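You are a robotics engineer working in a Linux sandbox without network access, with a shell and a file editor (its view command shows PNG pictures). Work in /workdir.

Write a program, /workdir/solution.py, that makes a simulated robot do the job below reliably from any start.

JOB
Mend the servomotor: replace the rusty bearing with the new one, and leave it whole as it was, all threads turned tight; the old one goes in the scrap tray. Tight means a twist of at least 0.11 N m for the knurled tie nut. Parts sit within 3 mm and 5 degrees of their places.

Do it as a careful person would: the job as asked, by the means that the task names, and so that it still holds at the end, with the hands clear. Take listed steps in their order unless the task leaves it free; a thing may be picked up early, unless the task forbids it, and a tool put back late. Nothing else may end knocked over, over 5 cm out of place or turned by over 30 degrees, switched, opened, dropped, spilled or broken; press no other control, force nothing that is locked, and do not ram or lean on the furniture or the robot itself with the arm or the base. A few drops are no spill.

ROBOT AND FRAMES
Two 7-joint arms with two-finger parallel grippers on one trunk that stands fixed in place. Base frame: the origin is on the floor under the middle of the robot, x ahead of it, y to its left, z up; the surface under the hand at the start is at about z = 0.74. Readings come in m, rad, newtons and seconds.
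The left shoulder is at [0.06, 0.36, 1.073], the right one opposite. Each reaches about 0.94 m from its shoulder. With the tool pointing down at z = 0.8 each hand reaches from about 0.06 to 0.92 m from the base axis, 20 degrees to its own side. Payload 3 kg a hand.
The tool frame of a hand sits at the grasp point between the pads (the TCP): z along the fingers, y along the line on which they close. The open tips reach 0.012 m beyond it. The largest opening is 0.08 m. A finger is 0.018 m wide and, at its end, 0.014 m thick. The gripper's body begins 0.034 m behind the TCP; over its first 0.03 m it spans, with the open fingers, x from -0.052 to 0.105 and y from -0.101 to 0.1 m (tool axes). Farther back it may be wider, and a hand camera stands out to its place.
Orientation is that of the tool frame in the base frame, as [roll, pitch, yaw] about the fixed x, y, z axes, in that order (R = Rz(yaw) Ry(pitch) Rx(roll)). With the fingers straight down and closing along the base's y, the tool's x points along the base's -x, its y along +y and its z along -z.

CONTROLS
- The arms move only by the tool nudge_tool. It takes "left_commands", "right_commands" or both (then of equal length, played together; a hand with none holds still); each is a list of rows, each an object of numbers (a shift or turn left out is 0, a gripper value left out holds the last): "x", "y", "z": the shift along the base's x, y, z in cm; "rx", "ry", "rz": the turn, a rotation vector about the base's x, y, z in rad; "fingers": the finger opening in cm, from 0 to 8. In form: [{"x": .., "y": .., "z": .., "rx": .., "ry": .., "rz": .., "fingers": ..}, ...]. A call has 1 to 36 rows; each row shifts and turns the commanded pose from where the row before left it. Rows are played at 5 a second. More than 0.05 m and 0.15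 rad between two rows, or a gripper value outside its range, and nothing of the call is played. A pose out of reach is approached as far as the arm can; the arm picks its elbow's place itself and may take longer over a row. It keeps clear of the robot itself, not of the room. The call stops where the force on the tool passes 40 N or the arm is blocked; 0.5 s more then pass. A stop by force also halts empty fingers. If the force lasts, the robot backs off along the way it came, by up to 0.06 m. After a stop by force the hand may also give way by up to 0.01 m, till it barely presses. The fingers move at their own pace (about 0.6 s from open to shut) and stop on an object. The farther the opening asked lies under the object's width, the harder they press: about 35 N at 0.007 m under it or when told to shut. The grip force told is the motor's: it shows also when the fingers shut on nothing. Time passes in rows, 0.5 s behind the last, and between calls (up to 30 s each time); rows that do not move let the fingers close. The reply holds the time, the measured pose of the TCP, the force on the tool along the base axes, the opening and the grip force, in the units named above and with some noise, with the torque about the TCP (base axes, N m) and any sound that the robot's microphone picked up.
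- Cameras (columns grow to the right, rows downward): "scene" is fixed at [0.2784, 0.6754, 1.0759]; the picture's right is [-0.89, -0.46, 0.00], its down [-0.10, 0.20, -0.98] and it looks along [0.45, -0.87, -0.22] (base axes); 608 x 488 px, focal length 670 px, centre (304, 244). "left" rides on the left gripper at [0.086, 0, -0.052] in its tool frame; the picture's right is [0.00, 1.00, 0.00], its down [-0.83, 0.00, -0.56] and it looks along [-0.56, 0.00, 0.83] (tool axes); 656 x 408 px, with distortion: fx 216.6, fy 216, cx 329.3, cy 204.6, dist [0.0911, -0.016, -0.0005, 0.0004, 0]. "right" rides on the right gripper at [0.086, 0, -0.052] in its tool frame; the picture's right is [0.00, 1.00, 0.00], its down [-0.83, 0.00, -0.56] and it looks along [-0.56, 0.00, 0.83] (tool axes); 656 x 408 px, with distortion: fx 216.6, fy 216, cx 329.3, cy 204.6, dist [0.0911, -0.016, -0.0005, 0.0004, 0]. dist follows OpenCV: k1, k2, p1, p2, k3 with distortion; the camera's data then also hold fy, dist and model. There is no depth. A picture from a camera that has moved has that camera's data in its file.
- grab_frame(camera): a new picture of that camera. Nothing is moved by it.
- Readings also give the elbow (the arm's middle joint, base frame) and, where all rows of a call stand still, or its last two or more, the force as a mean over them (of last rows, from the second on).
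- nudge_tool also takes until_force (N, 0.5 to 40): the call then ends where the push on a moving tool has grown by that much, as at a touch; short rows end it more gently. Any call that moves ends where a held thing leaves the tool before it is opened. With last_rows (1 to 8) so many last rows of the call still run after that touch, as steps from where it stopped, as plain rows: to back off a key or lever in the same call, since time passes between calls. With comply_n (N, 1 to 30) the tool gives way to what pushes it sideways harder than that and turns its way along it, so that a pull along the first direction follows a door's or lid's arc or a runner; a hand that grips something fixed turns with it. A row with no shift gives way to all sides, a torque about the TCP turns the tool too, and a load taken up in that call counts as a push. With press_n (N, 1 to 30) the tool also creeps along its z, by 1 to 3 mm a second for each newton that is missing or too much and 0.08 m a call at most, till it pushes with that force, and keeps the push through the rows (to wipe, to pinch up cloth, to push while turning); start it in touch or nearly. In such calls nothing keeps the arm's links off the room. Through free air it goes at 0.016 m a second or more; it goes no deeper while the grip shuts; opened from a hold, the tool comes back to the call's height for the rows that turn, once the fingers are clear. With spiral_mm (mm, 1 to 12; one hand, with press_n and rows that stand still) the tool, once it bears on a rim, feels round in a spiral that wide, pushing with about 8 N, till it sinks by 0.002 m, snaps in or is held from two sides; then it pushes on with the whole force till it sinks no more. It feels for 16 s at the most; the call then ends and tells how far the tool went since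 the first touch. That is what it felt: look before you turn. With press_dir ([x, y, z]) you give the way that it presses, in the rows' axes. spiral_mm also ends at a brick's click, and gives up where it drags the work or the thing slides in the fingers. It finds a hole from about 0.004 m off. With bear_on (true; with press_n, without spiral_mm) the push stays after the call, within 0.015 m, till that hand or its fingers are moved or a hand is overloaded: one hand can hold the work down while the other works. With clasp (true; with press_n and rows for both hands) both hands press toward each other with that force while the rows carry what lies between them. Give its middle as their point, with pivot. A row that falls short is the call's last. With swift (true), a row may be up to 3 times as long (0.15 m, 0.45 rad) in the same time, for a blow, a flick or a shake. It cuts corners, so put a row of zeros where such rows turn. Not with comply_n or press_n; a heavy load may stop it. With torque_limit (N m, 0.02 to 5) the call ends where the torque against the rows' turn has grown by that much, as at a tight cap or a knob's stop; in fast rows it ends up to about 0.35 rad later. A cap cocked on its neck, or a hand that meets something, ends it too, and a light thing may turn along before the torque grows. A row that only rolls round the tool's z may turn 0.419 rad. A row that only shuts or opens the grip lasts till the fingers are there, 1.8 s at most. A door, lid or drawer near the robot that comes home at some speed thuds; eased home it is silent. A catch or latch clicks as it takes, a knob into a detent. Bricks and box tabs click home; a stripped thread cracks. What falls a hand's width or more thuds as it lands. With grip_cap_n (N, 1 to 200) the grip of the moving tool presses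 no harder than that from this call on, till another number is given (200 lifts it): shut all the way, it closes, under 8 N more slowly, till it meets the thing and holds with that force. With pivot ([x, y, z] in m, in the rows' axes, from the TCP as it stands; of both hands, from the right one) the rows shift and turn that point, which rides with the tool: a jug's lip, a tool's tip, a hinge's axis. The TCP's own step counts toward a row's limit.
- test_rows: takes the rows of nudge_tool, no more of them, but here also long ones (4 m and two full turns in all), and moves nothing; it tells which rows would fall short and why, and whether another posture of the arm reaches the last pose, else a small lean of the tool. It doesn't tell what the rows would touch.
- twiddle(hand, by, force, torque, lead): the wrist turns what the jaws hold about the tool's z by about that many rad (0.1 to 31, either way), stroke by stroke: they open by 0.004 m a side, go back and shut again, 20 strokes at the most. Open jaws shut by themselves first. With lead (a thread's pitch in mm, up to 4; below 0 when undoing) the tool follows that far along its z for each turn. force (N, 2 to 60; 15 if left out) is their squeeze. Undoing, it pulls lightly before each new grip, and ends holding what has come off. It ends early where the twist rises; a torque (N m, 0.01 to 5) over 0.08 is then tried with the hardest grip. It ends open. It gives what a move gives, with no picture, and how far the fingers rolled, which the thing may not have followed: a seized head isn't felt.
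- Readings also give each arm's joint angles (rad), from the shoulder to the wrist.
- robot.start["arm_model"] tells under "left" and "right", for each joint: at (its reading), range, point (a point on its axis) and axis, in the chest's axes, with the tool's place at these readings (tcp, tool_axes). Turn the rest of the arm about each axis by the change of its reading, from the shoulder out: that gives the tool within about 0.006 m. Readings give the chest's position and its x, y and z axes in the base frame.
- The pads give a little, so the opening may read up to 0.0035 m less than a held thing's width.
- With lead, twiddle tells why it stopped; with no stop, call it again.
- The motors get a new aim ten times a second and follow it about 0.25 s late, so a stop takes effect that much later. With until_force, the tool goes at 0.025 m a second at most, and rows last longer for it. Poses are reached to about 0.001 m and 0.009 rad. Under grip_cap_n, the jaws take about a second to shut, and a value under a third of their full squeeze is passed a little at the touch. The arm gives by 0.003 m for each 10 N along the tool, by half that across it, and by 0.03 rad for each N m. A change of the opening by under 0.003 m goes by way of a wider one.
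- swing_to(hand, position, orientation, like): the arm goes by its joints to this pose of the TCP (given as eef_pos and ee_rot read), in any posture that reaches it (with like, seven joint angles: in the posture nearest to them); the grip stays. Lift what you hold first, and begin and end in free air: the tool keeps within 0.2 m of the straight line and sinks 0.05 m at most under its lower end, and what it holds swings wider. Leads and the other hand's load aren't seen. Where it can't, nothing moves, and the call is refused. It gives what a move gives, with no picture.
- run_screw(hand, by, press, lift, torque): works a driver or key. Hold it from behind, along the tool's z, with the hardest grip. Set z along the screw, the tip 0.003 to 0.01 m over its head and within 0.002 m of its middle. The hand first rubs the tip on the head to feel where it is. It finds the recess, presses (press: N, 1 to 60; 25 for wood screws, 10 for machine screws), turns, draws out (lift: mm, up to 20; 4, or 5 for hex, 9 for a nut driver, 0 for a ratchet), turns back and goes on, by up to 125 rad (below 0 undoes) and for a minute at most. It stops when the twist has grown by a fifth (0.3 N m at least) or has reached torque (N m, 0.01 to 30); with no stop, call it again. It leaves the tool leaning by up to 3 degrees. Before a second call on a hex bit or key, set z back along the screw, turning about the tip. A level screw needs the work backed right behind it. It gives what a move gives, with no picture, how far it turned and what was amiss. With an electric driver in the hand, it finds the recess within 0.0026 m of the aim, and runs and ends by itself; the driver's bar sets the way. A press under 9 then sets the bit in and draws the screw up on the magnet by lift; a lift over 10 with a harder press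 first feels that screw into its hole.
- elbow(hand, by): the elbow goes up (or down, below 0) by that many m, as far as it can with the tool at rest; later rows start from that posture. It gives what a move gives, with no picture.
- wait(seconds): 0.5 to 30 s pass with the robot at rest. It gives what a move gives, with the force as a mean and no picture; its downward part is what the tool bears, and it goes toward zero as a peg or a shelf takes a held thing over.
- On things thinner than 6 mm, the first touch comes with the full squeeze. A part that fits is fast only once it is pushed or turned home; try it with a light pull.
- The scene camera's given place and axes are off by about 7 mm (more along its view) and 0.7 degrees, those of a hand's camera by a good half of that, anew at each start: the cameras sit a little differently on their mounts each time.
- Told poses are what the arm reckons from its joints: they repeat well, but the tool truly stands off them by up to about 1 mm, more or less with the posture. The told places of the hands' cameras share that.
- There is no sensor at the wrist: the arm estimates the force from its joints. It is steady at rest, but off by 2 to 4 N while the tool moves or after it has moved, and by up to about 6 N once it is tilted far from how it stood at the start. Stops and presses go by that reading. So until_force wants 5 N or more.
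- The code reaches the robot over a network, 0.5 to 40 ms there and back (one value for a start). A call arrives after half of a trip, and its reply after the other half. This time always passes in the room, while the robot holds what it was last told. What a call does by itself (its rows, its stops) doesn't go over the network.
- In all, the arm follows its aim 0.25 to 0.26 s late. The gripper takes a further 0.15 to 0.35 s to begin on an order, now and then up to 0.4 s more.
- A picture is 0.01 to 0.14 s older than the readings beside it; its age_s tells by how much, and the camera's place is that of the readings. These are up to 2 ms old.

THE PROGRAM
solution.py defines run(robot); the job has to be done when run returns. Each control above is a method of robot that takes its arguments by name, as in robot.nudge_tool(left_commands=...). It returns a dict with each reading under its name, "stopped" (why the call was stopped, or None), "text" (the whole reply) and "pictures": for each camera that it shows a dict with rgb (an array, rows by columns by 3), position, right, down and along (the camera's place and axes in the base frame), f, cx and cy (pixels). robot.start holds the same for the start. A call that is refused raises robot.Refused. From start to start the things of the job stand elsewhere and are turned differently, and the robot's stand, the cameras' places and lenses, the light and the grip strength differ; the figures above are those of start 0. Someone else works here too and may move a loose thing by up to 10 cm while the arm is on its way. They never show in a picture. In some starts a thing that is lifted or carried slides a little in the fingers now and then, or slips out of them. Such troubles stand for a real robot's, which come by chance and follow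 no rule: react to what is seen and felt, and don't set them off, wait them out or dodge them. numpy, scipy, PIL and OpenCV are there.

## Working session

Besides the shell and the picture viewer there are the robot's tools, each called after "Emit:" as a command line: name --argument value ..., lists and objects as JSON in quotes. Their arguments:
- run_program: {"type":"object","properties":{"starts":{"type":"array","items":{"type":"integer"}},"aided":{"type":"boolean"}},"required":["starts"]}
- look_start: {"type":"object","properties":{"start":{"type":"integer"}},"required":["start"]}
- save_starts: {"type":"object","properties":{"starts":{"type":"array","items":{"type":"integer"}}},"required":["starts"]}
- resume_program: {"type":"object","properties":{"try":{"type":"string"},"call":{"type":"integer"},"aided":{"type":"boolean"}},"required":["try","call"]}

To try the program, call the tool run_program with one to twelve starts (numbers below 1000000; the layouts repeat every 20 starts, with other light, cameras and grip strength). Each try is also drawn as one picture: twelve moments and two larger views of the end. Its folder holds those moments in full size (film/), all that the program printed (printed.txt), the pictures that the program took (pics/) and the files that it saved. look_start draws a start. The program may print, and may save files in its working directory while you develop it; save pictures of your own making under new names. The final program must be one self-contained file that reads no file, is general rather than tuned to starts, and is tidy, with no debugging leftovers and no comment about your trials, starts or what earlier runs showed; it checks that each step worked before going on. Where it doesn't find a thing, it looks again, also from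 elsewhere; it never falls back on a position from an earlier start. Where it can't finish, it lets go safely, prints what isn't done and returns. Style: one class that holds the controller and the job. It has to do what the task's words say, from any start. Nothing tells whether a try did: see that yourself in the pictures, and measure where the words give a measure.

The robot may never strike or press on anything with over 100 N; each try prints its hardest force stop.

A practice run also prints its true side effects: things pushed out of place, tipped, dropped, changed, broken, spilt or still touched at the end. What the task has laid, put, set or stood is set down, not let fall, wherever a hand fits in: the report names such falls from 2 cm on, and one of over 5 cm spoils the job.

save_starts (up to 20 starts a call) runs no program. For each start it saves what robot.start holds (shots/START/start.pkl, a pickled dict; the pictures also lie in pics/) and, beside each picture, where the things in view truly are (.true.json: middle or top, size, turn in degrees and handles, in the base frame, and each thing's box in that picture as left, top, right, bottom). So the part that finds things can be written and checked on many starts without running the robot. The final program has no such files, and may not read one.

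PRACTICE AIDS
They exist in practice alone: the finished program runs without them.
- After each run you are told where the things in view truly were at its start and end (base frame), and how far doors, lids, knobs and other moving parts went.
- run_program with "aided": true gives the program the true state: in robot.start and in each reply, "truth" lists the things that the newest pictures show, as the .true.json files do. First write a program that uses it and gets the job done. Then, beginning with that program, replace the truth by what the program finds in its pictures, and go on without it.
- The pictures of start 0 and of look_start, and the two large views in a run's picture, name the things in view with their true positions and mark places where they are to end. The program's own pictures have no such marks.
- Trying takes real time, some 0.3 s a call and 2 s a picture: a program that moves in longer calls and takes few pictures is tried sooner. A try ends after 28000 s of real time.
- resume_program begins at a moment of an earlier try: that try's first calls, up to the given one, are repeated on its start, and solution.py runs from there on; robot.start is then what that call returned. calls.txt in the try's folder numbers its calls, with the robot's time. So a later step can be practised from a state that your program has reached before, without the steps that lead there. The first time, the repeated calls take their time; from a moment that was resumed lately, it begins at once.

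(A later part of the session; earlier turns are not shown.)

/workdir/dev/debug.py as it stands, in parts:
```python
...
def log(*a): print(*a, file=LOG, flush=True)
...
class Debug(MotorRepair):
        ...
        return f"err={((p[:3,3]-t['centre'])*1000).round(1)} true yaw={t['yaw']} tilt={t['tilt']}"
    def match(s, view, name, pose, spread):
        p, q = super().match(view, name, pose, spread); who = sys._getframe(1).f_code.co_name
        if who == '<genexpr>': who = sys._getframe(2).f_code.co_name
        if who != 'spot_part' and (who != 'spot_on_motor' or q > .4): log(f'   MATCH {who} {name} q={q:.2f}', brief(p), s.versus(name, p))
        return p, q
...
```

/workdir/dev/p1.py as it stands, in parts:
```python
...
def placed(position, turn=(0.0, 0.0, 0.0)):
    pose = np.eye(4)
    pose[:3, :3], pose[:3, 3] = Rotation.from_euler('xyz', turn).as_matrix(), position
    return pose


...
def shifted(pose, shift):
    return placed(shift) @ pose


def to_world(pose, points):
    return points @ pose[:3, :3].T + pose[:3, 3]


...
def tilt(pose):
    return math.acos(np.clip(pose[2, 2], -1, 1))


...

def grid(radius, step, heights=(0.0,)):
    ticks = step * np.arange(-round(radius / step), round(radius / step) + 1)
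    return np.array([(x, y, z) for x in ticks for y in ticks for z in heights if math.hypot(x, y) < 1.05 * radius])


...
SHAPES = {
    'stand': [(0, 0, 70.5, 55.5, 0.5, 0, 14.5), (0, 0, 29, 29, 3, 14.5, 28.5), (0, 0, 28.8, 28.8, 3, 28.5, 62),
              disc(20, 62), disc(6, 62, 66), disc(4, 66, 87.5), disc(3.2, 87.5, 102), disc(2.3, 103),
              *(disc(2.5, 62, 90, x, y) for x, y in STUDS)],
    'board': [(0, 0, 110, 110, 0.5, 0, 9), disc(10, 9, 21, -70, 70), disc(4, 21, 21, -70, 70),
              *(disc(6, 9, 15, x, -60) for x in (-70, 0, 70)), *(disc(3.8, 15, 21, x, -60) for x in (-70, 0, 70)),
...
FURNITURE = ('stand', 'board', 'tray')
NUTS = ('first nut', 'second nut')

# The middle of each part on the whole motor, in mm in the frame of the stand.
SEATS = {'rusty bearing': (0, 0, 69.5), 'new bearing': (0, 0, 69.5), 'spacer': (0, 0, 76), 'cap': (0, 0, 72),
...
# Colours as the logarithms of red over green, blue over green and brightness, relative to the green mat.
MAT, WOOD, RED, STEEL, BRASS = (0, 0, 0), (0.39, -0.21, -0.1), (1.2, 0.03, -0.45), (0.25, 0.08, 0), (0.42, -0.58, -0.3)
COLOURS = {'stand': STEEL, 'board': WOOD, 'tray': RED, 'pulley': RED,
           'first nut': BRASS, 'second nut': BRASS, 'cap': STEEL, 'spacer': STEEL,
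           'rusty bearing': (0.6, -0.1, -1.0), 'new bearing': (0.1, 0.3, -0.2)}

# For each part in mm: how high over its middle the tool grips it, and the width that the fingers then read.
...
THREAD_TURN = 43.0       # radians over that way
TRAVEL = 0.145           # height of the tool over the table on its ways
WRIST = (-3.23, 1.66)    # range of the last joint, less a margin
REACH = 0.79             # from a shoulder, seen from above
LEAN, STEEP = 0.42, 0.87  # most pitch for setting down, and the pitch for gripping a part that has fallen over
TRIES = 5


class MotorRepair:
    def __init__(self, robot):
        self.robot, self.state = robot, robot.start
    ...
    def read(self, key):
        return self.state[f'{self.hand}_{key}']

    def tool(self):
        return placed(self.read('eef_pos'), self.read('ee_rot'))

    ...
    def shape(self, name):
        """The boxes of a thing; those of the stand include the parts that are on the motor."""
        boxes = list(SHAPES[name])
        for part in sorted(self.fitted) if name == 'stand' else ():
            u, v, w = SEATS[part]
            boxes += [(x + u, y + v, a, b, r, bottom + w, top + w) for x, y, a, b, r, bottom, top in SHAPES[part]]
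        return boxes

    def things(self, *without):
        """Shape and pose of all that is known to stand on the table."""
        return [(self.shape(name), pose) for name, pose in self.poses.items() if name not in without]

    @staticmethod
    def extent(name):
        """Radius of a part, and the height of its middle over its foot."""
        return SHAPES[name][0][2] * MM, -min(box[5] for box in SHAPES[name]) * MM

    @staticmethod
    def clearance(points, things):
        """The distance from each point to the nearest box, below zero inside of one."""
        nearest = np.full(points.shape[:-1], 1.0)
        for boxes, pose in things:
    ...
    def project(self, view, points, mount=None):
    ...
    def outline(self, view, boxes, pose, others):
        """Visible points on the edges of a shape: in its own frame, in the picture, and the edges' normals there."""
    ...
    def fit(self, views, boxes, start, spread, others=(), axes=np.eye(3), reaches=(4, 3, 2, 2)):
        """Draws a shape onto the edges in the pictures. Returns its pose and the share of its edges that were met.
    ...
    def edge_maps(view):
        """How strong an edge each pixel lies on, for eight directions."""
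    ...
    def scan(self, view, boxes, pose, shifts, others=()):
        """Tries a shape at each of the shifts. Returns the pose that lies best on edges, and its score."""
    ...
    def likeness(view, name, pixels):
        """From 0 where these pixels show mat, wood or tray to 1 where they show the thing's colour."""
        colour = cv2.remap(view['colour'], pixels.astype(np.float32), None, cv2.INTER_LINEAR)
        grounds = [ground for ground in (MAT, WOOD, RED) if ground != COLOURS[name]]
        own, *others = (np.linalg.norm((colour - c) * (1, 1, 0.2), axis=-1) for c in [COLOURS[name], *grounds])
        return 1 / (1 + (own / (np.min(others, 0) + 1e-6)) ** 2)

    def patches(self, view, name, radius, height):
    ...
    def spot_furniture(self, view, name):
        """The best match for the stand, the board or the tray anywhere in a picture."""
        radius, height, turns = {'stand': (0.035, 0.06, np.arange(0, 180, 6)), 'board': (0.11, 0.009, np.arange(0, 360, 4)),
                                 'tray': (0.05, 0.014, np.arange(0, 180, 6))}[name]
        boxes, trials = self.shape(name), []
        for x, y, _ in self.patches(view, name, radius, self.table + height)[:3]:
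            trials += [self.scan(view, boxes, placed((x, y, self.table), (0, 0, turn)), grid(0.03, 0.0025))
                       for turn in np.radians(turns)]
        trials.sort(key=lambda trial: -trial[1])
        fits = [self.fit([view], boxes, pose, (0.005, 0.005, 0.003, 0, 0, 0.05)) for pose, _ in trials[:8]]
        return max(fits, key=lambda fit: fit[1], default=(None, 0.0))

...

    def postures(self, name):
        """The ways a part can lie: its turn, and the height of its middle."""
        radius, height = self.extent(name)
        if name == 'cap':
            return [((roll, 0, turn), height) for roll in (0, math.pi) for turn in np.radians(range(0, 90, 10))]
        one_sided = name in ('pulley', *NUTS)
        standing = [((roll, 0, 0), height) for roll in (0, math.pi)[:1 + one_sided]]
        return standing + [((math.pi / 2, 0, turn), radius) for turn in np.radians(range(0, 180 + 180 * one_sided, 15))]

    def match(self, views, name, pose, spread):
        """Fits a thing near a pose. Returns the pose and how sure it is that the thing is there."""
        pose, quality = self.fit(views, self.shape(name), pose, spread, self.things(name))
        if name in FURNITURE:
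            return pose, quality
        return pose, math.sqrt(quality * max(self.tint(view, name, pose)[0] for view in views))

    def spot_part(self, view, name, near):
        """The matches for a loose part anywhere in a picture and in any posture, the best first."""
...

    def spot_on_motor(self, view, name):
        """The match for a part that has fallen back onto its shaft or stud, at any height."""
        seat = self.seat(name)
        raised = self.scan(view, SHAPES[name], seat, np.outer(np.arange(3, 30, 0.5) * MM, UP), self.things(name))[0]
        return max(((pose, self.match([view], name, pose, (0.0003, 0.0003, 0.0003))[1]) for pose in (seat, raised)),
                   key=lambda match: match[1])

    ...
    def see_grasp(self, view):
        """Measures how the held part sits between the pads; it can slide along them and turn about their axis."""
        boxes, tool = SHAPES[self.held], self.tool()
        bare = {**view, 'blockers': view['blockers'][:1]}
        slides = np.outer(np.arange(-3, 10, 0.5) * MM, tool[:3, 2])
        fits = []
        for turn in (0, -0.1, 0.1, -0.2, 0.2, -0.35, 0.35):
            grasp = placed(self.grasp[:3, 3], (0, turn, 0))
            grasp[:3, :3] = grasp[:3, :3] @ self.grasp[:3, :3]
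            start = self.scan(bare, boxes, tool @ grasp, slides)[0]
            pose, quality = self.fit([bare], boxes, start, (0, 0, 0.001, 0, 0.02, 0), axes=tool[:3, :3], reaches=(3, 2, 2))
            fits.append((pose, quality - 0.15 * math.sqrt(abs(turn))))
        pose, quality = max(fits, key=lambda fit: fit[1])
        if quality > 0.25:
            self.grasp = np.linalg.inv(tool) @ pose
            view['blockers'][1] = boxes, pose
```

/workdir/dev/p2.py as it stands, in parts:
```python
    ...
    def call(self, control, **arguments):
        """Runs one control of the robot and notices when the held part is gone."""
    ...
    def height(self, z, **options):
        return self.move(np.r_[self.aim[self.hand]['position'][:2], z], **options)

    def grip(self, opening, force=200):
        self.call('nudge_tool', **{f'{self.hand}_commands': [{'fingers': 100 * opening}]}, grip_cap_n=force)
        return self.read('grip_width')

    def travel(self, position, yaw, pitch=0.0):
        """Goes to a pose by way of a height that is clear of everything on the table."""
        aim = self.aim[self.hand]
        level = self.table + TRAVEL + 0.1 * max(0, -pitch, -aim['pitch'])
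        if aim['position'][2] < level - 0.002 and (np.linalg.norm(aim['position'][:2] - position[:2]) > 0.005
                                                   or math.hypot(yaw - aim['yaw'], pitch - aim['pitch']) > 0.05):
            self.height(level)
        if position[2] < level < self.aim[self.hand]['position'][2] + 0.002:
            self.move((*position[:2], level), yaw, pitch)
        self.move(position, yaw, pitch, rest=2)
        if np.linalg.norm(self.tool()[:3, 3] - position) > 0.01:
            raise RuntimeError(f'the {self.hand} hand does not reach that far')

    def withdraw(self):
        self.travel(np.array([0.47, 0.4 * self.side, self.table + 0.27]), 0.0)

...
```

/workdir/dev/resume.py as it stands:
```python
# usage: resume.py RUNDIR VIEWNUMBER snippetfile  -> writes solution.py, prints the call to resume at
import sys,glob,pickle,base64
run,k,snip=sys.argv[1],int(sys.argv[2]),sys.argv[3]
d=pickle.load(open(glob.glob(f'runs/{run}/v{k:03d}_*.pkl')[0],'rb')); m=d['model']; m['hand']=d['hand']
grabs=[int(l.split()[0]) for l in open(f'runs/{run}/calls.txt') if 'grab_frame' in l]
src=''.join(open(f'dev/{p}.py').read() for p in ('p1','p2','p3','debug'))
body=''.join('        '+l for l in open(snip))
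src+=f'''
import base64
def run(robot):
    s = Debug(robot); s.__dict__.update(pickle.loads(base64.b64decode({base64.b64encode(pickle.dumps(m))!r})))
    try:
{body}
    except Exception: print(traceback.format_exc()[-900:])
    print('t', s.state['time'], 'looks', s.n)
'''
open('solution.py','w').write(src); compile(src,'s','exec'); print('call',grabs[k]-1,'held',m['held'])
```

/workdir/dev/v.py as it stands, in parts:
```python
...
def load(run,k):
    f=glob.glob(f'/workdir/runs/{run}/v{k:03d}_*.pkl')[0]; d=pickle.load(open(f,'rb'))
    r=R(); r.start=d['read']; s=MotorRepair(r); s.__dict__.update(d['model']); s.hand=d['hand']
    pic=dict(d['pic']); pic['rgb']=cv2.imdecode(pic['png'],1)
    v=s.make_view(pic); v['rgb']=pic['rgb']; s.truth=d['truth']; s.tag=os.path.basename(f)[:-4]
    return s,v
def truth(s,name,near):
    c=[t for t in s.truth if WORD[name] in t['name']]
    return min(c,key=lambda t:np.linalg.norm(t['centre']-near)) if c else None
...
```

View /workdir/runs/020_start17/film.png

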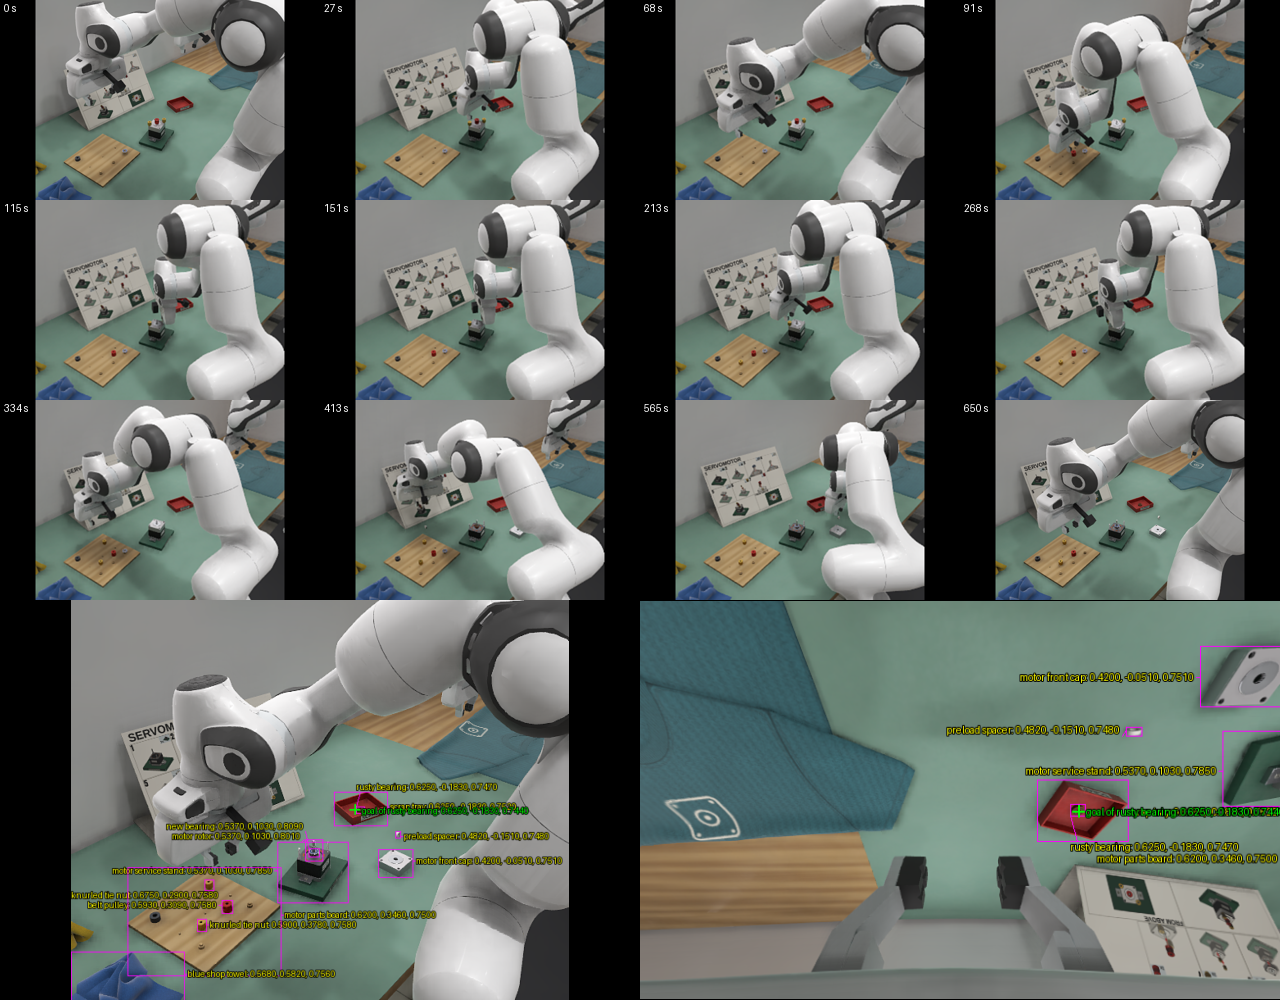

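```bash
cd /workdir && cat > /tmp/snip <<'E'
s.grip(0.02)
for p in (-0.45,-0.55,-0.65,-0.75,-0.87,0.87,0.97,1.07,1.17):
    yaw = 0.0 if p<0 else -3.0
    try:
        s.travel(np.array([0.47,0.05,s.table+0.085]),yaw,p)
        s.height(s.table,until_force=6,pace=.003)
        print(p, round((s.read('eef_pos')[2]-s.table)*1000,1), 'tips', round(12*math.cos(p)+9*abs(math.sin(p)),1), s.read('joint angles'))
    except Exception as e: print(p,e)
s.withdraw(); print(s.read('joint angles'))
s.call('swing_to',hand='left',position=s.read('eef_pos'),orientation=s.read('ee_rot'),like=[0,0,0,2.2,0,1,0]); print(s.read('joint angles'), s.state['time'], s.state['stopped'])
E
python dev/resume.py 019_start4 13 /tmp/snip
```

```text
call 40 held None
```

Emit:
resume_program --try "019_start4" --call 40

```text
start 4: the program ran to its end; ended at 170 s after 40 calls; force stops 0; side effects: none; picture: runs/021_start4/film.png
truly, at the start (base frame, m): motor service stand middle [0.608, -0.118, 0.785], turned -133.0 degrees; new bearing middle [0.646, 0.073, 0.758], turned -86.0 degrees; motor front cap middle [0.608, -0.118, 0.813], turned -133.0 degrees; knurled tie nut middle [0.642, -0.117, 0.831], turned -133.0 degrees; knurled tie nut middle [0.575, -0.119, 0.831], turned -133.0 degrees; belt pulley middle [0.608, -0.118, 0.837], turned -133.0 degrees; scrap tray top [0.685, -0.308, 0.744], turned -75.0 degrees; scrap tray middle [0.685, -0.308, 0.752], turned -75.0 degrees; motor parts board middle [0.701, 0.147, 0.75], turned -86.0 degrees; blue shop towel middle [0.669, 0.432, 0.756], its own corners [[0.689, 0.419, 0.741], [0.726, 0.484, 0.756], [0.721, 0.475, 0.763], [0.595, 0.346, 0.741]], 27% lying open
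truly, at the end (base frame, m): motor service stand middle [0.608, -0.118, 0.785], turned -133.0 degrees; new bearing middle [0.646, 0.073, 0.758], turned -86.0 degrees; motor front cap middle [0.608, -0.118, 0.813], turned -133.0 degrees; knurled tie nut middle [0.642, -0.117, 0.831], turned -133.0 degrees; knurled tie nut middle [0.575, -0.119, 0.831], turned -133.0 degrees; belt pulley middle [0.608, -0.118, 0.837], turned -133.0 degrees; scrap tray top [0.685, -0.308, 0.744], turned -75.0 degrees; blue shop towel middle [0.669, 0.432, 0.756], its own corners [[0.689, 0.419, 0.741], [0.726, 0.484, 0.756], [0.721, 0.475, 0.763], [0.595, 0.346, 0.741]], 27% lying open; scrap tray middle [0.685, -0.308, 0.752], turned -75.0 degrees; motor parts board middle [0.701, 0.147, 0.75], turned -86.0 degrees
-0.45 15.0 tips 14.7 [1.36, 0.744, -0.784, 2.313, -1.162, -0.197, 1.988]
-0.55 15.2 tips 14.9 [1.59, 0.885, -0.918, 2.419, -0.693, -0.321, 1.707]
-0.65 18.5 tips 15.0 [1.709, 0.979, -0.953, 2.47, -0.435, -0.384, 1.59]
-0.75 28.3 tips 14.9 [1.829, 1.079, -1.014, 2.501, -0.344, -0.424, 1.621]
-0.87 41.5 tips 14.6 [1.957, 1.203, -1.054, 2.534, -0.201, -0.44, 1.641]
0.87 14.9 tips 14.6 [1.635, 0.845, -0.85, 2.231, -1.904, 0.229, -0.033]
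0.97 17.8 tips 14.2 [1.705, 0.878, -0.869, 2.253, -1.869, 0.309, -0.007]
1.07 24.4 tips 13.7 [1.77, 0.904, -0.885, 2.274, -1.817, 0.393, -0.003]
1.17 30.5 tips 13.0 [1.822, 0.934, -0.89, 2.293, -1.777, 0.48, 0.014]
[0.956, -0.623, -1.023, 2.559, -0.623, 1.035, 0.375]
[-0.22, -0.332, 0.122, 2.595, 0.052, 0.874, -0.14] 170.1 None
t 170.1 looks 0
```

```bash
cd /workdir && cp dev/p1.py dev/p1.bak && cp dev/p2.py dev/p2.bak && cp dev/p3.py dev/p3.bak && python - <<'E'
import pickle,glob,numpy as np
q={'left':[],'right':[]}
for f in glob.glob('/workdir/runs/019_start*/v*.pkl'):
    if 'start2/' in f: continue
    d=pickle.load(open(f,'rb')); q[d['hand']].append(d['read'][d['hand']+'_joint angles'])
for h in q: print(h,np.min(q[h],0).round(2),np.max(q[h],0).round(2))
E
cat > dev/ed.py <<'E'
def sub(f,a,b):
    t=open(f).read(); assert t.count(a)==1,(f,a[:60],t.count(a)); open(f,'w').write(t.replace(a,b))
def swap(f,first,nxt,new):
    """replaces from 'def first(' up to 'def nxt(' (or a marker, or the end)"""
    t=open(f).read(); i=t.index(f'    def {first}(')
    j=len(t) if nxt is None else t.index(nxt if nxt.startswith(' ') else f'    def {nxt}(',i)
    open(f,'w').write(t[:i]+new+t[j:])
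p1,p2,p3,dbg='/workdir/dev/p1.py','/workdir/dev/p2.py','/workdir/dev/p3.py','/workdir/dev/debug.py'
E
python - <<'E'
exec(open('/workdir/dev/ed.py').read())
sub(p1,"""NUTS = ('first nut', 'second nut')
""","""NUTS = ('first nut', 'second nut')
RINGS = ('spacer', 'rusty bearing', 'new bearing')
""")
sub(p1,"""MAT, WOOD, RED, STEEL, BRASS = (0, 0, 0), (0.39, -0.21, -0.1), (1.2, 0.03, -0.45), (0.25, 0.08, 0), (0.42, -0.58, -0.3)
COLOURS = {'stand': STEEL, 'board': WOOD, 'tray': RED, 'pulley': RED,
           'first nut': BRASS, 'second nut': BRASS, 'cap': STEEL, 'spacer': STEEL,
           'rusty bearing': (0.6, -0.1, -1.0), 'new bearing': (0.1, 0.3, -0.2)}
""","""MAT, WOOD, RED, STEEL = (0, 0, 0), (0.39, -0.21, -0.1), (1.2, 0.03, -0.45), (0.25, 0.08, 0)
BRASS, RUST, BLUE = (0.42, -0.58, -0.3), (0.6, -0.1, -1.0), (0.1, 0.3, -0.2)
COLOURS = {'stand': [STEEL], 'board': [WOOD], 'tray': [RED], 'pulley': [RED], 'first nut': [BRASS],
           'second nut': [BRASS], 'cap': [STEEL], 'spacer': [STEEL], 'rusty bearing': [RUST],
           'new bearing': [BLUE, STEEL]}
""")
sub(p1,"""        grounds = [ground for ground in (MAT, WOOD, RED) if ground != COLOURS[name]]
        own, *others = (np.linalg.norm((colour - c) * (1, 1, 0.2), axis=-1) for c in [COLOURS[name], *grounds])
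        return 1 / (1 + (own / (np.min(others, 0) + 1e-6)) ** 2)
""","""        grounds = [ground for ground in (MAT, WOOD, RED) if ground not in COLOURS[name]]
        own, other = (np.min([np.linalg.norm((colour - c) * (1, 1, 0.2), axis=-1) for c in choice], 0)
                      for choice in (COLOURS[name], grounds))
        return 1 / (1 + (own / (other + 1e-6)) ** 2)
""")
sub(p1,"""TRAVEL = 0.145           # height of the tool over the table on its ways
""","""HIGH, LOW = 0.145, 0.065  # height of the tool over the table on its ways, at the motor and away from it
""")
sub(p1,"""LEAN, STEEP = 0.42, 0.87  # most pitch for setting down, and the pitch for gripping a part that has fallen over
""","""LEAN, STEEP = 0.58, 0.9  # most pitch for setting down, and the pitch for gripping a part that has fallen over
UPRIGHT = 0.25           # most tilt of a part in the hand that is made up for on the motor
""")
swap(p1,'scan','    @staticmethod\n    def likeness','''    def scan(self, views, boxes, pose, shifts, others=()):
        """Tries a shape at each of the shifts. Returns the pose that lies best on edges, and its score."""
        score = np.zeros(len(shifts))
        for view in views:
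            maps = self.edge_maps(view)
            points, _, normals = self.outline(view, boxes, pose, others)
            keep = slice(None, None, 1 + len(points) // 200)
            pixels = self.project(view, to_world(pose, points[keep]) + shifts[:, None])
            pixels = np.clip(np.rint(pixels), 0, np.array(maps.shape[:0:-1]) - 1).astype(int)
            direction = np.rint(np.arctan2(normals[keep, 1], normals[keep, 0]) * 8 / math.pi).astype(int) % 8
            score += maps[direction, pixels[..., 1], pixels[..., 0]].sum(1) / (len(direction) + 10)
        return shifted(pose, shifts[score.argmax()]), score.max()

''')
for f in (p1,p2,p3):
    t=open(f).read().replace('self.scan(view,','self.scan([view],').replace('self.scan(bare,','self.scan([bare],').replace('+ TRAVEL','+ HIGH'); open(f,'w').write(t)
swap(p1,'postures','match','''    def postures(self, name):
        """The ways a part can lie on a level face: its turn, and the height of its middle."""
        radius, height = self.extent(name)
        rolls, ways = ((0,), 180) if name in RINGS else ((0, math.pi), 360)
        twists = np.radians(range(0, 90, 10)) if name == 'cap' else (0,)
        return ([((roll, 0, twist), height) for roll in rolls for twist in twists]
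                + [((math.pi / 2, 0, turn), radius) for turn in np.radians(range(0, ways, 15))])

''')
sub(p1,'''    def match(self, views, name, pose, spread):
        """Fits a thing near a pose. Returns the pose and how sure it is that the thing is there."""
        pose, quality = self.fit(views, self.shape(name), pose, spread, self.things(name))
''','''    def match(self, views, name, pose, spread, **options):
        """Fits a thing near a pose. Returns the pose and how sure it is that the thing is there."""
        pose, quality = self.fit(views, self.shape(name), pose, spread, self.things(name), **options)
''')
sub(p1,'''    def spot_on_motor(''','''    def spot_leaning(self, views, name, pose):
        """The best match near a pose for a part that leans on something."""
        radius = self.extent(name)[0]
        shifts = grid(0.6 * radius, radius / 8, radius * np.arange(-2, 7) / 8)
        flat = pose if name not in RINGS else placed(pose[:3, 3])
        trials = []
        for angle in (0.25, 0.5, 0.75, 1.0, 1.25)[:5 if name in RINGS else 2]:
            for way in np.radians(range(0, 360, 30)):
                leaning = flat.copy()
                turn = Rotation.from_rotvec((angle * math.cos(way), angle * math.sin(way), 0))
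                leaning[:3, :3] = turn.as_matrix() @ flat[:3, :3]
                trials.append(self.scan(views, SHAPES[name], leaning, shifts, self.things(name)))
        trials.sort(key=lambda trial: -trial[1])
        reaches = (12, 9, 6, 4, 3, 2) if name == 'cap' else (5, 4, 3, 2, 2)
        return best(self.match(views, name, trial, FREE, reaches=reaches) for trial, _ in trials[:10])

    def spot_on_motor(''')
sub(p1,'''def grid(''','''def best(matches):
    """Of pairs of a pose and a score, the one that scores highest."""
    return max(matches, key=lambda match: match[1], default=(None, 0.0))


def apart(pose, other):
    """The distance between two poses, seen from above."""
    return math.dist(pose[:2, 3], other[:2, 3])


def grid(''')
sub(p1,'''TRIES = 5
''','''TRIES = 5

# How far a part is expected to be off a guess in x, y, z and about these axes, lying level or in any way.
LEVEL, FREE = (0.002, 0.002, 0, 0, 0, 0.1), (0.002, 0.002, 0.002, 0.1, 0.1, 0.1)
''')
sub(dbg,'''def match(s, view, name, pose, spread):
        p, q = super().match(view, name, pose, spread);''','''def match(s, view, name, pose, spread, **k):
        p, q = super().match(view, name, pose, spread, **k);''')
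E
cat > dev/t_ex.py <<'E'
exec(open('/workdir/dev/v.py').read())
import re,time
np.set_printoptions(suppress=True,precision=2)
def pairs(runs):
    for d in runs:
        run=os.path.basename(d); looks=[]
        for l in open(d+'/log.txt'):
            if l.startswith('LOOK'): looks.append(int(l.split()[1][1:4]))
            if l.startswith('## FOUND'): yield run,looks[-2],looks[-1],re.match(r'## FOUND ([a-z ]+) \[',l)[1]
def ex(run,a,b,name,lean=True):
    s,v=load(run,b); _,u=load(run,a); t=truth(s,name,s.tool()[:3,3]); near=np.array(t['centre']); views=[u,v]
    g=[p for w in views for p,_ in s.spot_part(w,name,near)+[s.spot_on_motor(w,name)] if np.linalg.norm(p[:2,3]-near[:2])<.02]
    p,q=best(s.match(views,name,x,FREE) for x in g)
    if p is None: print(run,a,b,name,'none'); return
    t0=time.time(); p2,q2=s.spot_leaning(views,name,p) if lean else (p,q)
    print(run[9:],b,name,'true',t['tilt'],f'| q={q:.2f} t={math.degrees(tilt(p)):.0f} e={np.linalg.norm(p[:3,3]-near)*1000:.1f} | q={q2:.2f} t={math.degrees(tilt(p2)):.0f} e={np.linalg.norm(p2[:3,3]-near)*1000:.1f}',f'{time.time()-t0:.1f}s',flush=True)
if __name__=='__main__':
    for a in (('020_start19',37,38,'new bearing'),('020_start14',37,41,'new bearing'),('020_start2',41,42,'cap'),('020_start12',48,49,'cap')): ex(*a)
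    for a in list(pairs(sorted(glob.glob('runs/020_start*'))))[::3]: ex(*a)
E
python dev/t_ex.py
```

```text
left [-0.35  0.   -0.23  1.1  -0.6   0.3  -2.22] [0.76 0.98 0.85 2.5  0.24 1.2  1.79]
right [-0.56  0.18 -0.01  1.45 -0.71  0.53 -2.35] [0.7  0.86 0.86 2.26 0.   1.09 1.7 ]
19 38 new bearing true 150 | q=0.55 t=88 e=6.4 | q=0.73 t=29 e=1.2 2.0s
14 41 new bearing true 90 | q=0.62 t=90 e=1.6 | q=0.69 t=81 e=2.7 1.6s
2 42 cap true 157 | q=0.47 t=178 e=13.3 | q=0.89 t=157 e=0.8 1.3s
12 49 cap true 16 | q=0.57 t=176 e=6.6 | q=0.78 t=164 e=1.1 1.2s
12 22 second nut true 0 | q=0.79 t=1 e=0.7 | q=0.80 t=1 e=0.9 0.7s
12 42 spacer true 180 | q=0.83 t=1 e=0.5 | q=0.82 t=7 e=0.7 1.0s
13 26 cap true 0 | q=0.75 t=1 e=1.3 | q=0.75 t=0 e=1.3 1.2s
14 23 second nut true 180 | q=0.79 t=180 e=1.4 | q=0.79 t=180 e=1.4 0.7s
15 29 spacer true 0 | q=0.78 t=1 e=0.7 | q=0.80 t=2 e=0.7 0.9s
15 51 first nut true 0 | q=0.76 t=0 e=1.0 | q=0.77 t=1 e=1.0 0.6s
16 16 pulley true 0 | q=0.74 t=2 e=0.7 | q=0.74 t=2 e=0.5 0.6s
16 50 first nut true 90 | q=0.72 t=88 e=0.7 | q=0.72 t=88 e=0.7 0.6s
16 62 first nut true 90 | q=0.73 t=88 e=1.2 | q=0.73 t=88 e=1.3 0.6s
17 19 first nut true 0 | q=0.76 t=1 e=0.9 | q=0.76 t=2 e=0.9 0.6s
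17 47 spacer true 90 | q=0.62 t=92 e=0.9 | q=0.64 t=80 e=2.5 0.8s
18 19 first nut true 90 | q=0.74 t=91 e=1.0 | q=0.74 t=91 e=0.9 0.6s
18 31 spacer true 0 | q=0.80 t=0 e=0.7 | q=0.79 t=1 e=0.8 0.8s
18 55 first nut true 0 | q=0.81 t=1 e=0.7 | q=0.81 t=1 e=0.6 0.6s
18 70 second nut true 0 | q=0.78 t=1 e=1.0 | q=0.78 t=1 e=1.0 0.6s
2 16 pulley true 0 | q=0.76 t=2 e=0.2 | q=0.76 t=2 e=0.2 0.6s
3 19 first nut true 90 | q=0.71 t=91 e=1.4 | q=0.72 t=90 e=1.4 0.6s
3 48 cap true 0 | q=0.89 t=1 e=0.5 | q=0.89 t=0 e=0.5 1.0s
```

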